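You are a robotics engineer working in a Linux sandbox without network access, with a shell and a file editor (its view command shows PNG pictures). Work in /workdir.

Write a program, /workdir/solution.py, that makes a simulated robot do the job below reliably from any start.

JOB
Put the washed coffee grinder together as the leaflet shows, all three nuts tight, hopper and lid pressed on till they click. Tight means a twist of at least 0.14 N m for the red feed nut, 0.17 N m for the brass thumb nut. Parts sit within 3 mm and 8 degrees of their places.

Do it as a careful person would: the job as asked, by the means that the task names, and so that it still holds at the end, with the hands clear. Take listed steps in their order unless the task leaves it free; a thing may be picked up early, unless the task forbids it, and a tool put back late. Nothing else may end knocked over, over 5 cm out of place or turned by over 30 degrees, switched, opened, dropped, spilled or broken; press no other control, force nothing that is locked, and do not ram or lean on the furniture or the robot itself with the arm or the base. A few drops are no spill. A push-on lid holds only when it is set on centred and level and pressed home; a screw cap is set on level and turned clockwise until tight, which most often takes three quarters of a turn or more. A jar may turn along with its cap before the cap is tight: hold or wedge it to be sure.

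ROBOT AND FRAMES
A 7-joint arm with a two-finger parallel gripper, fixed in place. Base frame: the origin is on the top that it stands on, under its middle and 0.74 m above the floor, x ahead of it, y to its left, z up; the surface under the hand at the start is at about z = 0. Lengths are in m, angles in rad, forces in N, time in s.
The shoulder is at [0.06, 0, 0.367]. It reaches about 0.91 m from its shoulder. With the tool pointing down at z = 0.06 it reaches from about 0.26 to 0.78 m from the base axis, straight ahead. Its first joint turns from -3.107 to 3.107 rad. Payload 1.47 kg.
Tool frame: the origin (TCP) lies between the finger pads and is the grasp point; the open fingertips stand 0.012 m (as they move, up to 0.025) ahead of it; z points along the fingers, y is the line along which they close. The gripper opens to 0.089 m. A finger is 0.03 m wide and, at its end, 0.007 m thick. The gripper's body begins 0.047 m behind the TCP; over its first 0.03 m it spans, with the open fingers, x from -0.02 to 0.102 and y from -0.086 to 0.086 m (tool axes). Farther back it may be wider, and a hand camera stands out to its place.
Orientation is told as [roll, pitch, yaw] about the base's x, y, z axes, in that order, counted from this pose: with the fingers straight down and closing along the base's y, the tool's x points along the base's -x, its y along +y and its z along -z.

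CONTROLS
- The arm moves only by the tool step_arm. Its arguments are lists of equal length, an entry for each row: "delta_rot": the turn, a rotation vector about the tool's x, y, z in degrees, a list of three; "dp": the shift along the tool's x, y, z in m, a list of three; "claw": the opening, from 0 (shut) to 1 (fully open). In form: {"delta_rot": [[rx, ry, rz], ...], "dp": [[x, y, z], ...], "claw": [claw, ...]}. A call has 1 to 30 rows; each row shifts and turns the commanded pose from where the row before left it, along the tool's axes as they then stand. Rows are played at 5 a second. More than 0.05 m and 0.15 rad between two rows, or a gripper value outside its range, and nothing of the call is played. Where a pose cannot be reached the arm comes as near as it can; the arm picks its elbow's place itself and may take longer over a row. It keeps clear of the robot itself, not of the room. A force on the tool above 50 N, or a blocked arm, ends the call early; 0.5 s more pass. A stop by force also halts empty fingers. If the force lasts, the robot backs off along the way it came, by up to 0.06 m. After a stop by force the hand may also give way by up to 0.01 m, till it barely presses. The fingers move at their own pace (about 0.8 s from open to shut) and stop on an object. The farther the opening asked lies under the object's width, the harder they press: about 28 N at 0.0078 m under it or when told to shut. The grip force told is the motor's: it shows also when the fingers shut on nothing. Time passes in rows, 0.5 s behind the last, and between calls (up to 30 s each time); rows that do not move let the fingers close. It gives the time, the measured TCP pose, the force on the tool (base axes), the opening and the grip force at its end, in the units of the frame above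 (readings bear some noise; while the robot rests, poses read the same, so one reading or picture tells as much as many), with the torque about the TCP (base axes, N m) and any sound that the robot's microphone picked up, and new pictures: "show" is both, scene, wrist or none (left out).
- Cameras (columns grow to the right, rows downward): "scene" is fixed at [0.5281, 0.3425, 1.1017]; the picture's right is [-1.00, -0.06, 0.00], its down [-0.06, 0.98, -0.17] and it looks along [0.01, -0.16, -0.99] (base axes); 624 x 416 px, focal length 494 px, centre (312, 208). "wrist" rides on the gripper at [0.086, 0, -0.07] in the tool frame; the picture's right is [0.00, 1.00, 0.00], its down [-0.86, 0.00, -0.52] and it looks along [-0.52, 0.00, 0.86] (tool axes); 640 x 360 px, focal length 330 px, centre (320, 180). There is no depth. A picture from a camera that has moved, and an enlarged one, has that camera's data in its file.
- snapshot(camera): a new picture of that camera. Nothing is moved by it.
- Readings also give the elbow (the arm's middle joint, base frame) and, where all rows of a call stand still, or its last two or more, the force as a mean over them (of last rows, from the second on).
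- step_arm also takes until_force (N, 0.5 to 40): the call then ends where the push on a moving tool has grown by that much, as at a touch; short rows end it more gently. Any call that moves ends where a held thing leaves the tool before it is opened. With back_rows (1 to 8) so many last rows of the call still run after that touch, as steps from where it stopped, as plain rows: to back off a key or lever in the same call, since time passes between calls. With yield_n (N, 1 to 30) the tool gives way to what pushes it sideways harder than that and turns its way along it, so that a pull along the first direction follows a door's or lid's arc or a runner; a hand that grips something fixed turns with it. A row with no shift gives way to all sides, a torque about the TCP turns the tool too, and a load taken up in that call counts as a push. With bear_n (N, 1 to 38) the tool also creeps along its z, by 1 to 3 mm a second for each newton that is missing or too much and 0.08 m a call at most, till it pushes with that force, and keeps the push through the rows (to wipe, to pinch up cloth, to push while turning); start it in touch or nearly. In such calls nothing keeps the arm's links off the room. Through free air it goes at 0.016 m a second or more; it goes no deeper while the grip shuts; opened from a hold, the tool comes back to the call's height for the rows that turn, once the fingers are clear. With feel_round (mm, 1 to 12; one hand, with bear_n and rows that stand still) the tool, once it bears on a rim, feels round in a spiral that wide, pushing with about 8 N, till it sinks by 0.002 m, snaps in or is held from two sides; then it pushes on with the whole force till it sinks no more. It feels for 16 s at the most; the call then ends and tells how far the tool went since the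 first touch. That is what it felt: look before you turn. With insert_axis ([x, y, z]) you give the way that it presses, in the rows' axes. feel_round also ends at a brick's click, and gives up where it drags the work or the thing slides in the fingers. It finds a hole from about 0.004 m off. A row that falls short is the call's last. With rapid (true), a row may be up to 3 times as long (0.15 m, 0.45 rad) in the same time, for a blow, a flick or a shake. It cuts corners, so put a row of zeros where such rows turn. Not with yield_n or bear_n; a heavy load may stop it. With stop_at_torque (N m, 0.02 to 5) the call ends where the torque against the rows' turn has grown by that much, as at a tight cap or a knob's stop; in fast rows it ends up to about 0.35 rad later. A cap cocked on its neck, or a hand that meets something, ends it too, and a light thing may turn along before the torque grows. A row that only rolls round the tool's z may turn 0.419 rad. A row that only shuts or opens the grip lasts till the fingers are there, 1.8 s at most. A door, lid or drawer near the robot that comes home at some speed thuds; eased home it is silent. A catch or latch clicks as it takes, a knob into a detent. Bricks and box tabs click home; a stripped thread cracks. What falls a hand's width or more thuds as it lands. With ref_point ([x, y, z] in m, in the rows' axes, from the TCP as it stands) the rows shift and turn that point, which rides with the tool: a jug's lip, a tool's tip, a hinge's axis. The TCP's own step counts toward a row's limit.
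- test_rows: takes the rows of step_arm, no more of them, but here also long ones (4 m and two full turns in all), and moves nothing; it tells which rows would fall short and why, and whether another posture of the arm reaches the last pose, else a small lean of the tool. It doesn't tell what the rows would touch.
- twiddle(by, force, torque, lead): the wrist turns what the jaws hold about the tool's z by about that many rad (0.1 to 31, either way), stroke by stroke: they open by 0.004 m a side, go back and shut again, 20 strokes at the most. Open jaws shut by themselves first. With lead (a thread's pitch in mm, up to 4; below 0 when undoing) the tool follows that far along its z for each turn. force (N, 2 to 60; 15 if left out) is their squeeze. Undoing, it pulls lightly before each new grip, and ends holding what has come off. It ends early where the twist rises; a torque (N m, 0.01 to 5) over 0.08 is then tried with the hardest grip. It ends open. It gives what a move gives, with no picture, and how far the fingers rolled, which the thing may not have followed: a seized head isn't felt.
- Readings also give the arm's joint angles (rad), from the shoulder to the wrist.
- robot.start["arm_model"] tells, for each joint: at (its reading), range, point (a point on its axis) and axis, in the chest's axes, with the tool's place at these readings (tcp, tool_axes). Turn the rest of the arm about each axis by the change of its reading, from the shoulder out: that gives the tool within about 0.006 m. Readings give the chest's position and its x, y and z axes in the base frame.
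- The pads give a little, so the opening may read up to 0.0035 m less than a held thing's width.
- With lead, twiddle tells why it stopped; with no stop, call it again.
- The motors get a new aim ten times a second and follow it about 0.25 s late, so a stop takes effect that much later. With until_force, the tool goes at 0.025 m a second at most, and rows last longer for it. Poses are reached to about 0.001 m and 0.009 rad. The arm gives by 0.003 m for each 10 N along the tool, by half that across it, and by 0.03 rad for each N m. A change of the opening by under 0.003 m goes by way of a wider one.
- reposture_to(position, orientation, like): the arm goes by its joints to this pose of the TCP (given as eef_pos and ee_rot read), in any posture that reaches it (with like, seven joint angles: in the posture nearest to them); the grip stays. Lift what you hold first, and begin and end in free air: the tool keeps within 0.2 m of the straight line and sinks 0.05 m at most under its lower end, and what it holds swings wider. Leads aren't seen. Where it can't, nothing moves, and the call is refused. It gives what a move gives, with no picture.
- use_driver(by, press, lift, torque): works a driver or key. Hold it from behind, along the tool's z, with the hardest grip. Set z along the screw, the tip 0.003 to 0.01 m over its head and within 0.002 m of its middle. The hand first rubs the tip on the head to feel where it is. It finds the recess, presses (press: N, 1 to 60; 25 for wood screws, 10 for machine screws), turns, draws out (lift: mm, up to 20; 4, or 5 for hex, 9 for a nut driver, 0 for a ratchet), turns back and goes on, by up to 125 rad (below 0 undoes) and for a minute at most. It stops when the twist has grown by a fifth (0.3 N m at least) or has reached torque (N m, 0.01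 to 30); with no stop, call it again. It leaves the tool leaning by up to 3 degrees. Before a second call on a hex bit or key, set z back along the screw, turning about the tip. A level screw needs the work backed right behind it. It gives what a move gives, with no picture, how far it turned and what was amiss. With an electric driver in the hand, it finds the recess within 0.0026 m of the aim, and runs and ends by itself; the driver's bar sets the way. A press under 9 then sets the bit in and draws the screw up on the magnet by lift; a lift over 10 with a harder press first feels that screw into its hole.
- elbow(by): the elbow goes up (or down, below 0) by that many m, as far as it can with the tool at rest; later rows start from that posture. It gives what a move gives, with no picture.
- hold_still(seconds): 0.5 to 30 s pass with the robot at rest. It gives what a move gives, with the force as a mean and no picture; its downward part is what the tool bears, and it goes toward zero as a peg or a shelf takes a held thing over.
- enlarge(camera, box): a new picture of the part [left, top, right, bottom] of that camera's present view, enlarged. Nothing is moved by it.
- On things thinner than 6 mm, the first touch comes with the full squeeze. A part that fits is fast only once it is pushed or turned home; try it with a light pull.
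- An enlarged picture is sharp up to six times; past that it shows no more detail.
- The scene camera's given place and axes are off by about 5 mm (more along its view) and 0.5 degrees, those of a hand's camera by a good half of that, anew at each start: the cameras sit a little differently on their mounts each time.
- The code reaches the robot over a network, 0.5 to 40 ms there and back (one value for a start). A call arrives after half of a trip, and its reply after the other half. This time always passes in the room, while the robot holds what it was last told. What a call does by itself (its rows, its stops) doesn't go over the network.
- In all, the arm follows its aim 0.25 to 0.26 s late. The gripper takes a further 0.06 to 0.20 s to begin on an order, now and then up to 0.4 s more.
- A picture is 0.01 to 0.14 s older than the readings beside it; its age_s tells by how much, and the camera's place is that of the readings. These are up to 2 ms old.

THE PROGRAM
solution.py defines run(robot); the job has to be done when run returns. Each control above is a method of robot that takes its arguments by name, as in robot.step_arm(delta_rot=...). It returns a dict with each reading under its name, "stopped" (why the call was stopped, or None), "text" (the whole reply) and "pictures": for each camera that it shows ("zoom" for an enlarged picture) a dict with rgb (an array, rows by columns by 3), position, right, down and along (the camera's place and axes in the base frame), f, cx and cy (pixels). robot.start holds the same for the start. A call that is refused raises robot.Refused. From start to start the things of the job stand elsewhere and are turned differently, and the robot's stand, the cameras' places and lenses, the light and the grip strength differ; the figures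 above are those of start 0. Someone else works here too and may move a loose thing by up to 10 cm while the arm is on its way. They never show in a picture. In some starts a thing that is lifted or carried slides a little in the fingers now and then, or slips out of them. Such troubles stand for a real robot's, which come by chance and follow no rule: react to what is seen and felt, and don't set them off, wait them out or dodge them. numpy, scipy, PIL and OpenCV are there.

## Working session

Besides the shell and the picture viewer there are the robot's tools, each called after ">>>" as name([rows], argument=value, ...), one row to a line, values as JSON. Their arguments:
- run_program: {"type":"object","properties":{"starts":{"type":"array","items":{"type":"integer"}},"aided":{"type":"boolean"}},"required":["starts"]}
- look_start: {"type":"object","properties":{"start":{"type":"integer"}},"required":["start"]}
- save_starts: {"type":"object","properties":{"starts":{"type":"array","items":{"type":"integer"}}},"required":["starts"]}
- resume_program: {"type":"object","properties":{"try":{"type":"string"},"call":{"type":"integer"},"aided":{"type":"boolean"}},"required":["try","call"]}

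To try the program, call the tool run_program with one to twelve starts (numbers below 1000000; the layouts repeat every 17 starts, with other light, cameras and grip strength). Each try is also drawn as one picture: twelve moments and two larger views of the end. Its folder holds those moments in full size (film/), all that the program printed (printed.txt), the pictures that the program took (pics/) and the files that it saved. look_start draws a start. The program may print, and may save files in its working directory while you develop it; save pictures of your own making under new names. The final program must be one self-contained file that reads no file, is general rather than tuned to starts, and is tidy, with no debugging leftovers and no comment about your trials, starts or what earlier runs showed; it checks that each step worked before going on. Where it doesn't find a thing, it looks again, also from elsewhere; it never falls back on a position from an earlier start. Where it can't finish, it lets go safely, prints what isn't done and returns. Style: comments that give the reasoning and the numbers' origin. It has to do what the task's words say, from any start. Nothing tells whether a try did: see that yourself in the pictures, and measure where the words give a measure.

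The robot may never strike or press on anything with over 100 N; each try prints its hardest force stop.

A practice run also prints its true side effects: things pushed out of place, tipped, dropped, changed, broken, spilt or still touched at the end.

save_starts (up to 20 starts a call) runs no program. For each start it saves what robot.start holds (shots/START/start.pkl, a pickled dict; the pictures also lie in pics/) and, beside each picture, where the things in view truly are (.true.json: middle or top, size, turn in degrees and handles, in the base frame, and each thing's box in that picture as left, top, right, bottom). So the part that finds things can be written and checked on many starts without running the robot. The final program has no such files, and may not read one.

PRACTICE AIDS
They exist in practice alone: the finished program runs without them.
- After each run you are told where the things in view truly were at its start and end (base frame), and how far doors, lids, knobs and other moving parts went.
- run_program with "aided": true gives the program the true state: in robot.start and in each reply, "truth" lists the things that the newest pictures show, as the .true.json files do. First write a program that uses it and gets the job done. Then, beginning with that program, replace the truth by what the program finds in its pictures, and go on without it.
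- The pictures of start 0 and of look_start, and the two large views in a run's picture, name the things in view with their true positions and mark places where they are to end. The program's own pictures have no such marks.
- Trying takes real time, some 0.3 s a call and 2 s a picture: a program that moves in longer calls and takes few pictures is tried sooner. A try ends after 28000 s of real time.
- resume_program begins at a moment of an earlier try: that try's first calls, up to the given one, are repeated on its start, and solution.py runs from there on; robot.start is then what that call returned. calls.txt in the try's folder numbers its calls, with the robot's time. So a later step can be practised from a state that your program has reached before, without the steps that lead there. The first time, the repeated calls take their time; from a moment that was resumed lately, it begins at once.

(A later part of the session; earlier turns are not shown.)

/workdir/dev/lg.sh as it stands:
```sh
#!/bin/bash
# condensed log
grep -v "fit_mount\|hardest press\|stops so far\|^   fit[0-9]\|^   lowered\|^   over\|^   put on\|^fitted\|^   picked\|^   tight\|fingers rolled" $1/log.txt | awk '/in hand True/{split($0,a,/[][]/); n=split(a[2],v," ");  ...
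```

>>> run_program(starts=[0,3,4,9,11,13,14,15], aided=true)

```text
start 0: the program ran to its end; ended at 2714 s after 2270 calls; force stops 0; side effects: grinder nut0 on the floor; picture: runs/041_start0/film.png
truly, at the start (base frame, m): grinder base middle [0.371, 0.076, 0.068], turned 91.0 degrees; grounds sweeper middle [0.544, 0.2, 0.01], turned 5.0 degrees; cone burr middle [0.615, 0.178, 0.009], turned -43.0 degrees; spacer sleeve middle [0.458, 0.223, 0.01], turned -65.0 degrees; spacer sleeve middle [0.366, 0.218, 0.01], turned -15.0 degrees; burr carrier middle [0.507, 0.041, 0.017], turned 107.0 degrees; ring burr middle [0.842, 0.0, 0.011], turned 112.0 degrees; throat plate middle [0.681, 0.007, 0.011], turned 109.0 degrees; orange scale ring middle [0.444, -0.115, 0.007], turned -146.0 degrees; grounds chute middle [0.409, -0.041, 0.016], turned 111.0 degrees; red feed nut middle [0.691, 0.17, 0.01], turned 111.0 degrees; brass thumb nut middle [0.219, 0.128, 0.008], turned -148.0 degrees; brass thumb nut middle [0.204, -0.045, 0.008], turned 1.0 degrees; bean hopper middle [0.203, 0.299, 0.034], turned -81.0 degrees; grinder lid middle [0.294, 0.217, 0.013], turned -6.0 degrees; leaflet middle [0.733, -0.214, 0.133], turned -176.0 degrees
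truly, at the end (base frame, m): grinder base middle [0.371, 0.076, 0.068], turned 91.0 degrees; spacer sleeve middle [0.371, 0.015, 0.08], turned -74.0 degrees; burr carrier middle [0.37, 0.076, 0.099], turned -90.0 degrees; ring burr middle [0.37, 0.075, 0.105], turned 91.0 degrees; throat plate middle [0.37, 0.075, 0.127], turned 91.0 degrees; orange scale ring middle [0.444, -0.115, 0.007], turned -146.0 degrees; grounds chute middle [0.436, 0.076, 0.054], turned 91.0 degrees; red feed nut middle [0.37, 0.076, 0.117], turned 95.0 degrees; brass thumb nut middle [1.135, 0.511, -0.727], turned 105.0 degrees; brass thumb nut middle [0.204, -0.045, 0.008], turned 1.0 degrees; bean hopper middle [0.203, 0.299, 0.034], turned -81.0 degrees; grinder lid middle [0.294, 0.217, 0.013], turned -6.0 degrees

start 3: the program ran to its end; ended at 2389 s after 1578 calls; force stops 1, the hardest at 50 N; side effects: none; picture: runs/041_start3/film.png
truly, at the start (base frame, m): grinder base middle [0.421, 0.311, 0.068], turned 60.0 degrees; grounds sweeper middle [0.642, 0.339, 0.01], turned -3.0 degrees; cone burr middle [0.522, 0.168, 0.009], turned -171.0 degrees; spacer sleeve middle [0.549, 0.275, 0.01], turned 117.0 degrees; spacer sleeve middle [0.136, 0.278, 0.01], turned -174.0 degrees; burr carrier middle [0.696, 0.173, 0.017], turned 122.0 degrees; ring burr middle [0.863, 0.14, 0.011], turned 169.0 degrees; throat plate middle [0.432, 0.121, 0.011], turned 65.0 degrees; orange scale ring middle [0.238, 0.26, 0.007], turned -3.0 degrees; grounds chute middle [0.279, 0.154, 0.016], turned 149.0 degrees; red feed nut middle [0.775, 0.334, 0.01], turned -50.0 degrees; brass thumb nut middle [0.207, 0.336, 0.008], turned -68.0 degrees; brass thumb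 nut middle [0.287, 0.07, 0.008], turned 159.0 degrees; bean hopper middle [-0.008, 0.329, 0.034], turned -165.0 degrees; grinder lid middle [0.096, 0.353, 0.013], turned -167.0 degrees; leaflet middle [0.671, -0.122, 0.133], turned 170.0 degrees
truly, at the end (base frame, m): grinder base middle [0.421, 0.311, 0.068], turned 60.0 degrees; spacer sleeve middle [0.389, 0.26, 0.08], turned 131.0 degrees; burr carrier middle [0.42, 0.312, 0.099], turned -120.0 degrees; ring burr middle [0.42, 0.312, 0.105], turned -120.0 degrees; throat plate middle [0.421, 0.312, 0.127], turned 60.0 degrees; orange scale ring middle [0.421, 0.313, 0.129], turned -25.0 degrees; grounds chute middle [0.478, 0.278, 0.054], turned 60.0 degrees; red feed nut middle [0.42, 0.312, 0.117], turned -64.0 degrees; brass thumb nut middle [0.39, 0.26, 0.13], turned -177.0 degrees; brass thumb nut middle [0.45, 0.364, 0.13], turned -178.0 degrees; bean hopper middle [0.099, 0.223, 0.028], turned 34.0 degrees; grinder lid middle [0.095, 0.353, 0.013], turned -167.0 degrees; leaflet middle [0.671, -0.122, 0.133], turned 170.0 degrees

start 4: the program ran to its end; ended at 2370 s after 1864 calls; force stops 0; side effects: none; picture: runs/041_start4/film.png
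truly, at the start (base frame, m): grinder base middle [0.339, -0.092, 0.068], turned 104.0 degrees; grounds sweeper middle [0.396, -0.247, 0.01], turned 108.0 degrees; cone burr middle [0.577, -0.086, 0.009], turned 33.0 degrees; spacer sleeve middle [0.365, 0.077, 0.01], turned 135.0 degrees; spacer sleeve middle [0.179, -0.041, 0.01], turned -81.0 degrees; burr carrier middle [0.57, -0.228, 0.017], turned 129.0 degrees; ring burr middle [0.469, -0.329, 0.011], turned 149.0 degrees; throat plate middle [0.638, -0.385, 0.011], turned 24.0 degrees; orange scale ring middle [0.532, 0.025, 0.007], turned 41.0 degrees; grounds chute middle [0.249, 0.198, 0.016], turned -27.0 degrees; red feed nut middle [0.662, -0.224, 0.01], turned 175.0 degrees; brass thumb nut middle [0.157, 0.286, 0.008], turned -55.0 degrees; brass thumb nut middle [0.332, 0.197, 0.008], turned -137.0 degrees; bean hopper middle [0.417, 0.152, 0.034], turned -173.0 degrees; grinder lid middle [0.292, 0.134, 0.013], turned 80.0 degrees; leaflet middle [0.383, -0.501, 0.133], turned 132.0 degrees
truly, at the end (base frame, m): grinder base middle [0.339, -0.092, 0.068], turned 104.0 degrees; burr carrier middle [0.337, -0.092, 0.099], turned 104.0 degrees; ring burr middle [0.338, -0.092, 0.105], turned 103.0 degrees; throat plate middle [0.337, -0.092, 0.127], turned 104.0 degrees; orange scale ring middle [0.532, 0.025, 0.007], turned 41.0 degrees; grounds chute middle [0.402, -0.077, 0.054], turned 104.0 degrees; red feed nut middle [0.337, -0.093, 0.117], turned 155.0 degrees; brass thumb nut middle [0.157, 0.286, 0.008], turned -55.0 degrees; brass thumb nut middle [0.351, -0.151, 0.13], turned -68.0 degrees; bean hopper middle [0.417, 0.152, 0.034], turned -173.0 degrees; grinder lid middle [0.292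, 0.134, 0.013], turned 80.0 degrees

start 9: the program ran to its end; ended at 3652 s after 2908 calls; force stops 0; side effects: none; picture: runs/041_start9/film.png
truly, at the start (base frame, m): grinder base middle [0.361, -0.127, 0.068], turned -71.0 degrees; grounds sweeper middle [0.743, -0.179, 0.01], turned -76.0 degrees; cone burr middle [0.601, -0.38, 0.009], turned 44.0 degrees; spacer sleeve middle [0.574, -0.024, 0.01], turned 91.0 degrees; spacer sleeve middle [0.311, 0.237, 0.01], turned 179.0 degrees; burr carrier middle [0.56, -0.111, 0.017], turned -55.0 degrees; ring burr middle [0.76, -0.33, 0.011], turned -5.0 degrees; throat plate middle [0.491, -0.258, 0.011], turned -122.0 degrees; orange scale ring middle [0.233, 0.11, 0.007], turned 116.0 degrees; grounds chute middle [0.279, 0.197, 0.016], turned -133.0 degrees; red feed nut middle [0.711, -0.094, 0.01], turned 13.0 degrees; brass thumb nut middle [0.302, 0.31, 0.008], turned 63.0 degrees; brass thumb nut middle [0.408, 0.187, 0.008], turned -72.0 degrees; bean hopper middle [0.452, 0.003, 0.034], turned -127.0 degrees; grinder lid middle [0.372, 0.089, 0.013], turned 110.0 degrees
truly, at the end (base frame, m): grinder base middle [0.361, -0.126, 0.068], turned -72.0 degrees; grounds sweeper middle [0.363, -0.126, 0.08], turned -72.0 degrees; cone burr middle [0.363, -0.126, 0.099], turned 109.0 degrees; spacer sleeve middle [0.574, -0.024, 0.01], turned 91.0 degrees; spacer sleeve middle [0.311, 0.237, 0.01], turned 179.0 degrees; burr carrier middle [0.56, -0.111, 0.017], turned -55.0 degrees; ring burr middle [0.76, -0.33, 0.011], turned -5.0 degrees; throat plate middle [0.491, -0.258, 0.011], turned -122.0 degrees; orange scale ring middle [0.233, 0.11, 0.007], turned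 116.0 degrees; grounds chute middle [0.299, -0.147, 0.054], turned -72.0 degrees; red feed nut middle [0.103, -0.404, 0.011], turned 144.0 degrees; brass thumb nut middle [0.302, 0.31, 0.008], turned 63.0 degrees; brass thumb nut middle [0.408, 0.187, 0.008], turned -72.0 degrees; bean hopper middle [0.452, 0.003, 0.034], turned -127.0 degrees; grinder lid middle [0.372, 0.089, 0.013], turned 110.0 degrees

start 11: the program ran to its end; ended at 1476 s after 1039 calls; force stops 0; side effects: none; picture: runs/041_start11/film.png
truly, at the start (base frame, m): grinder base middle [0.431, -0.307, 0.068], turned 151.0 degrees; grounds sweeper middle [0.813, -0.355, 0.01], turned 101.0 degrees; cone burr middle [0.487, -0.178, 0.009], turned -141.0 degrees; spacer sleeve middle [0.431, 0.035, 0.01], turned 21.0 degrees; spacer sleeve middle [0.36, -0.165, 0.01], turned -71.0 degrees; burr carrier middle [0.697, -0.463, 0.017], turned 102.0 degrees; ring burr middle [0.725, -0.271, 0.011], turned -67.0 degrees; throat plate middle [0.597, -0.209, 0.011], turned 56.0 degrees; orange scale ring middle [0.263, -0.193, 0.007], turned 5.0 degrees; grounds chute middle [0.182, -0.084, 0.016], turned 84.0 degrees; red feed nut middle [0.524, -0.437, 0.01], turned -160.0 degrees; brass thumb nut middle [0.439, -0.053, 0.008], turned 111.0 degrees; brass thumb nut middle [0.311, 0.15, 0.008], turned -24.0 degrees; bean hopper middle [0.363, -0.029, 0.034], turned 29.0 degrees; grinder lid middle [0.326, 0.056, 0.013], turned 28.0 degrees
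truly, at the end (base frame, m): grinder base middle [0.431, -0.307, 0.068], turned 151.0 degrees; grounds sweeper middle [0.43, -0.309, 0.08], turned 61.0 degrees; cone burr middle [0.431, -0.309, 0.099], turned 150.0 degrees; spacer sleeve middle [0.431, 0.035, 0.01], turned 21.0 degrees; spacer sleeve middle [0.421, -0.47, 0.009], turned -88.0 degrees; burr carrier middle [0.697, -0.463, 0.017], turned 102.0 degrees; ring burr middle [0.725, -0.271, 0.011], turned -67.0 degrees; throat plate middle [0.597, -0.209, 0.011], turned 56.0 degrees; orange scale ring middle [0.263, -0.193, 0.007], turned 5.0 degrees; grounds chute middle [0.463, -0.25, 0.054], turned 151.0 degrees; red feed nut middle [0.43, -0.309, 0.117], turned -175.0 degrees; brass thumb nut middle [0.439, -0.053, 0.008], turned 111.0 degrees; brass thumb nut middle [0.311, 0.15, 0.008], turned -24.0 degrees; bean hopper middle [0.363, -0.029, 0.034], turned 29.0 degrees; grinder lid middle [0.326, 0.056, 0.013], turned 28.0 degrees

start 13: the program ran to its end; ended at 1757 s after 1105 calls; force stops 0; side effects: none; picture: runs/041_start13/film.png
truly, at the start (base frame, m): grinder base middle [0.45, -0.169, 0.068], turned -28.0 degrees; grounds sweeper middle [0.443, -0.34, 0.01], turned 26.0 degrees; cone burr middle [0.592, -0.102, 0.009], turned 132.0 degrees; spacer sleeve middle [0.338, -0.081, 0.01], turned 13.0 degrees; spacer sleeve middle [0.317, 0.126, 0.01], turned -177.0 degrees; burr carrier middle [0.682, -0.325, 0.017], turned -18.0 degrees; ring burr middle [0.734, -0.482, 0.011], turned 140.0 degrees; throat plate middle [0.568, -0.452, 0.011], turned -23.0 degrees; orange scale ring middle [0.328, 0.02, 0.007], turned 144.0 degrees; grounds chute middle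 [0.328, -0.343, 0.016], turned -163.0 degrees; red feed nut middle [0.834, -0.297, 0.01], turned -96.0 degrees; brass thumb nut middle [0.209, -0.271, 0.008], turned -69.0 degrees; brass thumb nut middle [0.546, -0.078, 0.008], turned -177.0 degrees; bean hopper middle [0.208, 0.123, 0.034], turned -148.0 degrees; grinder lid middle [0.45, 0.028, 0.013], turned -40.0 degrees
truly, at the end (base frame, m): grinder base middle [0.45, -0.169, 0.068], turned -28.0 degrees; spacer sleeve middle [0.398, -0.139, 0.08], turned 1.0 degrees; burr carrier middle [0.451, -0.168, 0.099], turned -28.0 degrees; throat plate middle [0.45, -0.167, 0.127], turned -28.0 degrees; orange scale ring middle [0.451, -0.167, 0.129], turned 116.0 degrees; grounds chute middle [0.419, -0.226, 0.054], turned -28.0 degrees; brass thumb nut middle [0.503, -0.196, 0.13], turned -58.0 degrees; brass thumb nut middle [0.398, -0.139, 0.13], turned 101.0 degrees; bean hopper middle [0.45, -0.167, 0.162], turned 151.0 degrees; grinder lid middle [0.45, -0.167, 0.202], turned -68.0 degrees

start 14: the program ran to its end; ended at 2403 s after 1941 calls; force stops 0; side effects: none; picture: runs/041_start14/film.png
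truly, at the start (base frame, m): grinder base middle [0.396, -0.308, 0.068], turned 33.0 degrees; grounds sweeper middle [0.602, -0.5, 0.01], turned 14.0 degrees; cone burr middle [0.532, -0.128, 0.009], turned -39.0 degrees; spacer sleeve middle [0.577, -0.115, 0.01], turned -137.0 degrees; spacer sleeve middle [0.469, 0.002, 0.01], turned 174.0 degrees; burr carrier middle [0.657, -0.34, 0.017], turned -175.0 degrees; ring burr middle [0.451, -0.445, 0.011], turned -52.0 degrees; throat plate middle [0.566, -0.203, 0.011], turned 44.0 degrees; orange scale ring middle [0.321, -0.129, 0.007], turned 134.0 degrees; grounds chute middle [0.258, -0.231, 0.016], turned 30.0 degrees; red feed nut middle [0.754, -0.4, 0.01], turned 78.0 degrees; brass thumb nut middle [0.337, -0.022, 0.008], turned 77.0 degrees; brass thumb nut middle [0.418, -0.071, 0.008], turned 50.0 degrees; bean hopper middle [0.19, 0.127, 0.034], turned -7.0 degrees; grinder lid middle [0.264, 0.075, 0.013], turned -130.0 degrees
truly, at the end (base frame, m): grinder base middle [0.396, -0.308, 0.068], turned 33.0 degrees; spacer sleeve middle [0.445, -0.274, 0.08], turned 148.0 degrees; burr carrier middle [0.395, -0.307, 0.099], turned -147.0 degrees; ring burr middle [0.396, -0.307, 0.105], turned 34.0 degrees; throat plate middle [0.395, -0.307, 0.127], turned 33.0 degrees; orange scale ring middle [0.312, -0.093, 0.007], turned 142.0 degrees; grounds chute middle [0.432, -0.362, 0.054], turned 33.0 degrees; red feed nut middle [0.395, -0.307, 0.117], turned 66.0 degrees; brass thumb nut middle [0.337, -0.022, 0.008], turned 77.0 degrees; brass thumb nut middle [0.315, -0.098, 0.008], turned -135.0 degrees; bean hopper middle [0.19, 0.127, 0.034], turned -7.0 degrees; grinder lid middle [0.264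, 0.075, 0.013], turned -130.0 degrees

start 15: the program ran to its end; ended at 2500 s after 1679 calls; force stops 0; side effects: none; picture: runs/041_start15/film.png
truly, at the start (base frame, m): grinder base middle [0.452, -0.236, 0.068], turned 33.0 degrees; grounds sweeper middle [0.361, -0.036, 0.01], turned -34.0 degrees; cone burr middle [0.663, -0.444, 0.009], turned 66.0 degrees; spacer sleeve middle [0.26, -0.292, 0.01], turned -167.0 degrees; spacer sleeve middle [0.471, -0.089, 0.01], turned 166.0 degrees; burr carrier middle [0.644, -0.265, 0.017], turned 23.0 degrees; ring burr middle [0.629, -0.521, 0.011], turned 164.0 degrees; throat plate middle [0.55, -0.43, 0.011], turned 54.0 degrees; orange scale ring middle [0.32, -0.141, 0.007], turned 7.0 degrees; grounds chute middle [0.429, 0.014, 0.016], turned -49.0 degrees; red feed nut middle [0.556, -0.15, 0.01], turned 158.0 degrees; brass thumb nut middle [0.263, -0.051, 0.008], turned -32.0 degrees; brass thumb nut middle [0.334, 0.111, 0.008], turned -8.0 degrees; bean hopper middle [0.5, -0.009, 0.034], turned -39.0 degrees; grinder lid middle [0.212, 0.004, 0.013], turned -173.0 degrees
truly, at the end (base frame, m): grinder base middle [0.452, -0.236, 0.068], turned 33.0 degrees; burr carrier middle [0.451, -0.235, 0.099], turned 33.0 degrees; throat plate middle [0.451, -0.235, 0.127], turned 33.0 degrees; orange scale ring middle [0.451, -0.235, 0.129], turned -63.0 degrees; grounds chute middle [0.487, -0.291, 0.054], turned 33.0 degrees; brass thumb nut middle [0.401, -0.267, 0.13], turned -132.0 degrees; brass thumb nut middle [0.501, -0.202, 0.13], turned 2.0 degrees; bean hopper middle [0.451, -0.235, 0.162], turned -67.0 degrees; grinder lid middle [0.451, -0.235, 0.202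], turned 161.0 degrees
```

```bash
cd /workdir; dev/lg.sh runs/041_start3 190 | grep -v "rows 1 of\|swung\|None\|base now\|^   press" | tail -42
```

```text
   search ['0.38 [-60.  35.  75.] t2', '0.38 [-60.  35.  75.] t2', '0.38 [-60.  35.  75.] t3', '0.38 [-60.  34.  75.] t3']
   examined fit93 brass thumb nut  2 pics [359.89 278.09  75.29] on base [-60.  34.] tilt 1 foot 65.9 t1056
DROP 3 brass thumb nut [-3.15 -7.05] {'[-108.   29.    8.] tilt 0', '[-276.  -10.    8.] tilt 0'}
brass thumb nut: it is not to be seen on its seat
   recover t1144 wall 944 #806 p [374.4 277.2 247.2] err [-0.2  -0.06 -0.81] w 88.7 F [ 0.9 -0.7  0. ] tw 1.4 lean 0.0 q7 -1.5
   examined fit100 brass thumb nut  2 pics [340.2  233.94   9.24] on base [-108.   28.] tilt 0 foot 0.0 t1173
   PUSHED brass thumb nut by [ 12.25 -12.13] t1222 wall 1040 #837 p [323.3 230.1 123.4] err [-1.27 -0.21 -0.09] w 0.0 F [ 0.1  0.3 -0.6] tw 0.1 lean 0.6 q7 0.1
brass thumb nut: the hand did not get there: stopped in row 16: the force on the tool passed its limit at 50 N (the readings are from after the stop); the commanded pose is now the measured 
   recover t1227 wall 1045 #839 p [375.1 242.3 146.4] err [0. 0. 0.] w 0.0 F [-1.6 -0.4  3.4] tw -0.0 lean -0.0 q7 0.0
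   examined fit101 brass thumb nut  2 pics [350.3  222.42   9.24] on base [-113.   14.] tilt 0 foot 0.0 t1242
DROP 4 orange scale ring [-13.27   3.15] {'[-78. 103.   7.] tilt 0'}
orange scale ring: it is not to be seen on its seat
   recover t1738 wall 1741 #1021 p [401.5 331.4 252.1] err [ 0.  -0.1  0. ] w 88.7 F [-0.3 -0.2  0. ] tw 1.4 lean 0.0 q7 -1.4
   examined fit125 orange scale ring  2 pics [290.73 298.04   6.44] on base [-78. 104.] tilt 0 foot 0.0 t1764
DROP 5 bean hopper [-16.74 -20.12] {'[-241.  230.   28.] tilt 90'}
bean hopper: it is not to be seen on its seat
   recover t1896 wall 1907 #1148 p [400.8 332.9 285. ] err [-0.31 -0.1   0.07] w 88.8 F [-0.3 -0.5  0.4] tw 1.4 lean 0.0 q7 -1.4
   examined fit142 bean hopper  2 pics [100.3  221.1   27.45] on base [-242.  228.] tilt 90 foot -0.8 t1920
bean hopper: the hand cannot get at it
   recover t1920 wall 1962 #1170 p [106.3 257.1 158.1] err [0.1 0.  0.3] w 88.8 F [-0.3 -0.4 -0.5] tw -0.0 lean -0.0 q7 -0.3
   examined fit143 bean hopper  2 pics [100.42 221.05  27.35] on base [-242.  227.] tilt 90 foot -0.5 t1981
bean hopper: the hand cannot get at it
   recover t1981 wall 2062 #1226 p [105.  255.7 158.5] err [ 0.1 -0.2  0.2] w 88.8 F [-1.1  1.7  0.2] tw -0.0 lean 0.0 q7 -0.3
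   examined fit144 bean hopper  2 pics [100.34 221.01  27.5 ] on base [-242.  227.] tilt 90 foot -0.6 t2043
bean hopper: the hand cannot get at it
   recover t2043 wall 2135 #1276 p [102.3 255.9 158.6] err [ 0.14 -0.44  0.4 ] w 88.8 F [0.2 1.  0.9] tw -0.0 lean 0.0 q7 -0.2
   examined fit145 bean hopper  2 pics [100.44 221.05  27.61] on base [-242.  227.] tilt 90 foot -0.4 t2108
bean hopper: the hand cannot get at it
   recover t2108 wall 2233 #1336 p [106.3 255.5 158.4] err [-0.3  -0.29  0.2 ] w 88.8 F [-0.2  0.6  0.4] tw -0.0 lean 0.0 q7 -0.1
   examined fit146 bean hopper  2 pics [100.33 221.11  27.56] on base [-242.  228.] tilt 90 foot -0.6 t2173
bean hopper: the hand cannot get at it
   recover t2173 wall 2307 #1396 p [106.2 254.5 158.1] err [-0.44 -1.32 -0.1 ] w 88.8 F [ 0.  -0.4 -0.3] tw -0.0 lean 0.0 q7 -0.1
   examined fit147 bean hopper  2 pics [100.56 221.09  27.38] on base [-242.  227.] tilt 90 foot -0.6 t2237
bean hopper: the hand cannot get at it
   recover t2237 wall 2383 #1456 p [106.8 255.5 158.5] err [ 0.11 -0.34  0.3 ] w 88.8 F [ 0.1 -0.5 -0.5] tw -0.0 lean -0.0 q7 -0.1
   examined fit148 bean hopper  2 pics [100.48 221.17  27.38] on base [-242.  227.] tilt 90 foot -0.7 t2302
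bean hopper: the hand cannot get at it
   recover t2302 wall 2458 #1516 p [107.4 255.4 158. ] err [ 0.73 -0.43 -0.2 ] w 88.8 F [ 0.1  0.  -0.2] tw -0.0 lean -0.0 q7 -0.1
   examined fit149 bean hopper  2 pics [100.39 220.94  27.11] on base [-242.  227.] tilt 90 foot -0.9 t2366
bean hopper: the hand cannot get at it
stopped: the bean hopper would not go on
not done: bean hopper, grinder lid
```

```bash
cd /workdir; for s in 4 9; do echo "=== $s"; dev/lg.sh runs/041_start$s 170 | grep -v "rows 1 of\|swung\|None\|base now\|^   press\|recover\|spiral" | tail -28; done
```

```text
=== 4
   examined fit65 burr carrier  2 pics [ 489.13 -171.21   12.15] on base [-112. -129.] tilt 0 foot 0.0 t715
DROP 1 throat plate [-30.19 -13.08] {'[-17. 154.  11.] tilt 0'}
throat plate: dropped
   examined fit84 throat plate  2 pics [ 192.24 -145.64    6.12] on base [-17. 154.] tilt 0 foot 0.0 t907
throat plate: it sticks 10 mm short of its place
   in hand True moved [-1.96 -0.12 -0.16] r[ 0.34 -9.97 -0.17]
   set down tilt 0 t1124 wall 1008 #797 p [ 544.1 -144.2  123.8] err [-0.7 -0.2 -0.6] w 54.5 F [ 0.   0.  -0.3] tw -0.0 lean -0.0 q7 0.0
   width 18.6 for 24.8
brass thumb nut: the fingers no longer hold it
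     > t1175.2 z 121.2 w 12.3 stopped in row 3: the held thing left the tool; the commanded pose is now the measured one 
   examined fit102 brass thumb nut  2 pics [326.79 210.3    9.24] on base [297. -61.] tilt 0 foot 0.0 t1201
DROP 2 brass thumb nut [-23.69 -14.15] {'[-128.   33.    8.] tilt 0', '[411.  86.   8.] tilt 0'}
brass thumb nut: it is not to be seen on its seat
   examined fit112 brass thumb nut  2 pics [ 335.8  -225.49    9.24] on base [-128.   33.] tilt 0 foot 0.0 t1336
DROP 3 brass thumb nut [-5.58 -2.59] {'[-59.  36.  78.] tilt 180', '[411.  85.   8.] tilt 0'}
brass thumb nut: it is not to be seen on its seat
   search ['0.47 [-60.  36.  75.] t2', '0.47 [-60.  35.  75.] t4', '0.46 [-60.  35.  75.] t6', '0.46 [-60.  36.  75.] t2']
   examined fit122 brass thumb nut  2 pics [ 317.18 -159.37   74.88] on base [-60.  35.] tilt 0 foot 65.6 t1580
brass thumb nut: the hand cannot get at it
   search ['0.48 [-59.  35.  76.] t3', '0.47 [-60.  36.  75.] t3', '0.47 [-60.  36.  75.] t3', '0.47 [-60.  36.  75.] t1']
   examined fit123 brass thumb nut  2 pics [ 317.21 -159.19   75.46] on base [-59.  35.] tilt 1 foot 66.1 t1778
brass thumb nut: it does not get tight on its seat
brass thumb nut: it does not get tight on its seat
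brass thumb nut: it does not get tight on its seat
brass thumb nut: it does not get tight on its seat
brass thumb nut: it does not get tight on its seat
stopped: the brass thumb nut would not go on
not done: brass thumb nut, brass thumb nut, orange scale ring, bean hopper, grinder lid
=== 9
cone burr: the hand cannot get at it
   search ['0.54 [-43.  20.  78.] t3', '0.53 [-44.  20.  78.] t0', '0.53 [-44.  20.  77.] t3', '0.53 [-44.  20.  78.] t3']
   examined fit33 cone burr  2 pics [367.51 -78.24  77.98] on base [-44.  20.] tilt 0 foot 70.4 t1702
   PUSHED cone burr by [-16.19   9.08] t1747 wall 2111 #1311 p [388.3 -69.2 191.5] err [-0.12 -0.59 -0.68] w 0.0 F [ 0.9 -0.1  0.1] tw -1.9 lean 0.9 q7 2.7
   search ['0.55 [-47.  15.  77.] t1', '0.54 [-47.  15.  78.] t2', '0.54 [-47.  15.  77.] t2', '0.53 [-47.  14.  78.] t1']
   examined fit35 cone burr  2 pics [360.56 -76.81  76.9 ] on base [-48.  14.] tilt 1 foot 69.3 t1930
   in hand True moved [ 3.25  0.06 -0.78] r[ 0.05 -0.03  1.74]
     > t1986.3 z 180.6 w 27.7  {'heard': 'thud'}
DROP 2 red feed nut [-0.32 -2.44] {'[ 179. -335.   11.] tilt 90'}
red feed nut: it is not to be seen on its seat
   search ['0.27 [63. 37. 78.] t80', '0.26 [-35.  57. 102.] t89', '0.24 [-13.  37. 135.] t90', '0.24 [63. 39. 77.] t85']
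red feed nut: the red feed nut is nowhere to be seen
   search ['0.27 [63. 37. 80.] t80', '0.24 [ 44. -48.  75.] t95', '0.24 [ 48. -49.  75.] t95', '0.24 [ 19. -37. 121.] t97']
red feed nut: the red feed nut is nowhere to be seen
   search ['0.27 [ 14. -37. 121.] t97', '0.25 [-37.  56. 101.] t90', '0.23 [-27.  56. 106.] t89', '0.22 [-41.  57.  88.] t89']
red feed nut: the red feed nut is nowhere to be seen
   search ['0.27 [-61.  83.  62.] t71', '0.27 [55. 58. 76.] t89', '0.26 [63. 38. 82.] t80', '0.25 [ 11. -37. 120.] t97']
red feed nut: the red feed nut is nowhere to be seen
   search ['0.25 [62. 37. 84.] t80', '0.25 [34. 58. 77.] t96', '0.24 [-58.  39.  78.] t87', '0.23 [15. 58. 75.] t94']
red feed nut: the red feed nut is nowhere to be seen
   search ['0.27 [63. 30. 80.] t80', '0.26 [-13.  37. 140.] t87', '0.26 [ 13. -37. 120.] t97', '0.25 [63. 37. 80.] t80']
red feed nut: the red feed nut is nowhere to be seen
   search ['0.27 [62. 39. 76.] t86', '0.27 [63. 37. 81.] t81', '0.24 [63. 37. 81.] t80', '0.24 [-32.  57. 106.] t88']
red feed nut: the red feed nut is nowhere to be seen
   search ['0.26 [63. 37. 80.] t81', '0.26 [63. 37. 82.] t81', '0.24 [-16.  36. 140.] t86', '0.23 [62. 36. 87.] t81']
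red feed nut: the red feed nut is nowhere to be seen
stopped: the red feed nut would not go on
not done: red feed nut, spacer sleeve, spacer sleeve, burr carrier, ring burr, throat plate, brass thumb nut, brass thumb nut, orange scale ring, bean hopper, grinder lid
```

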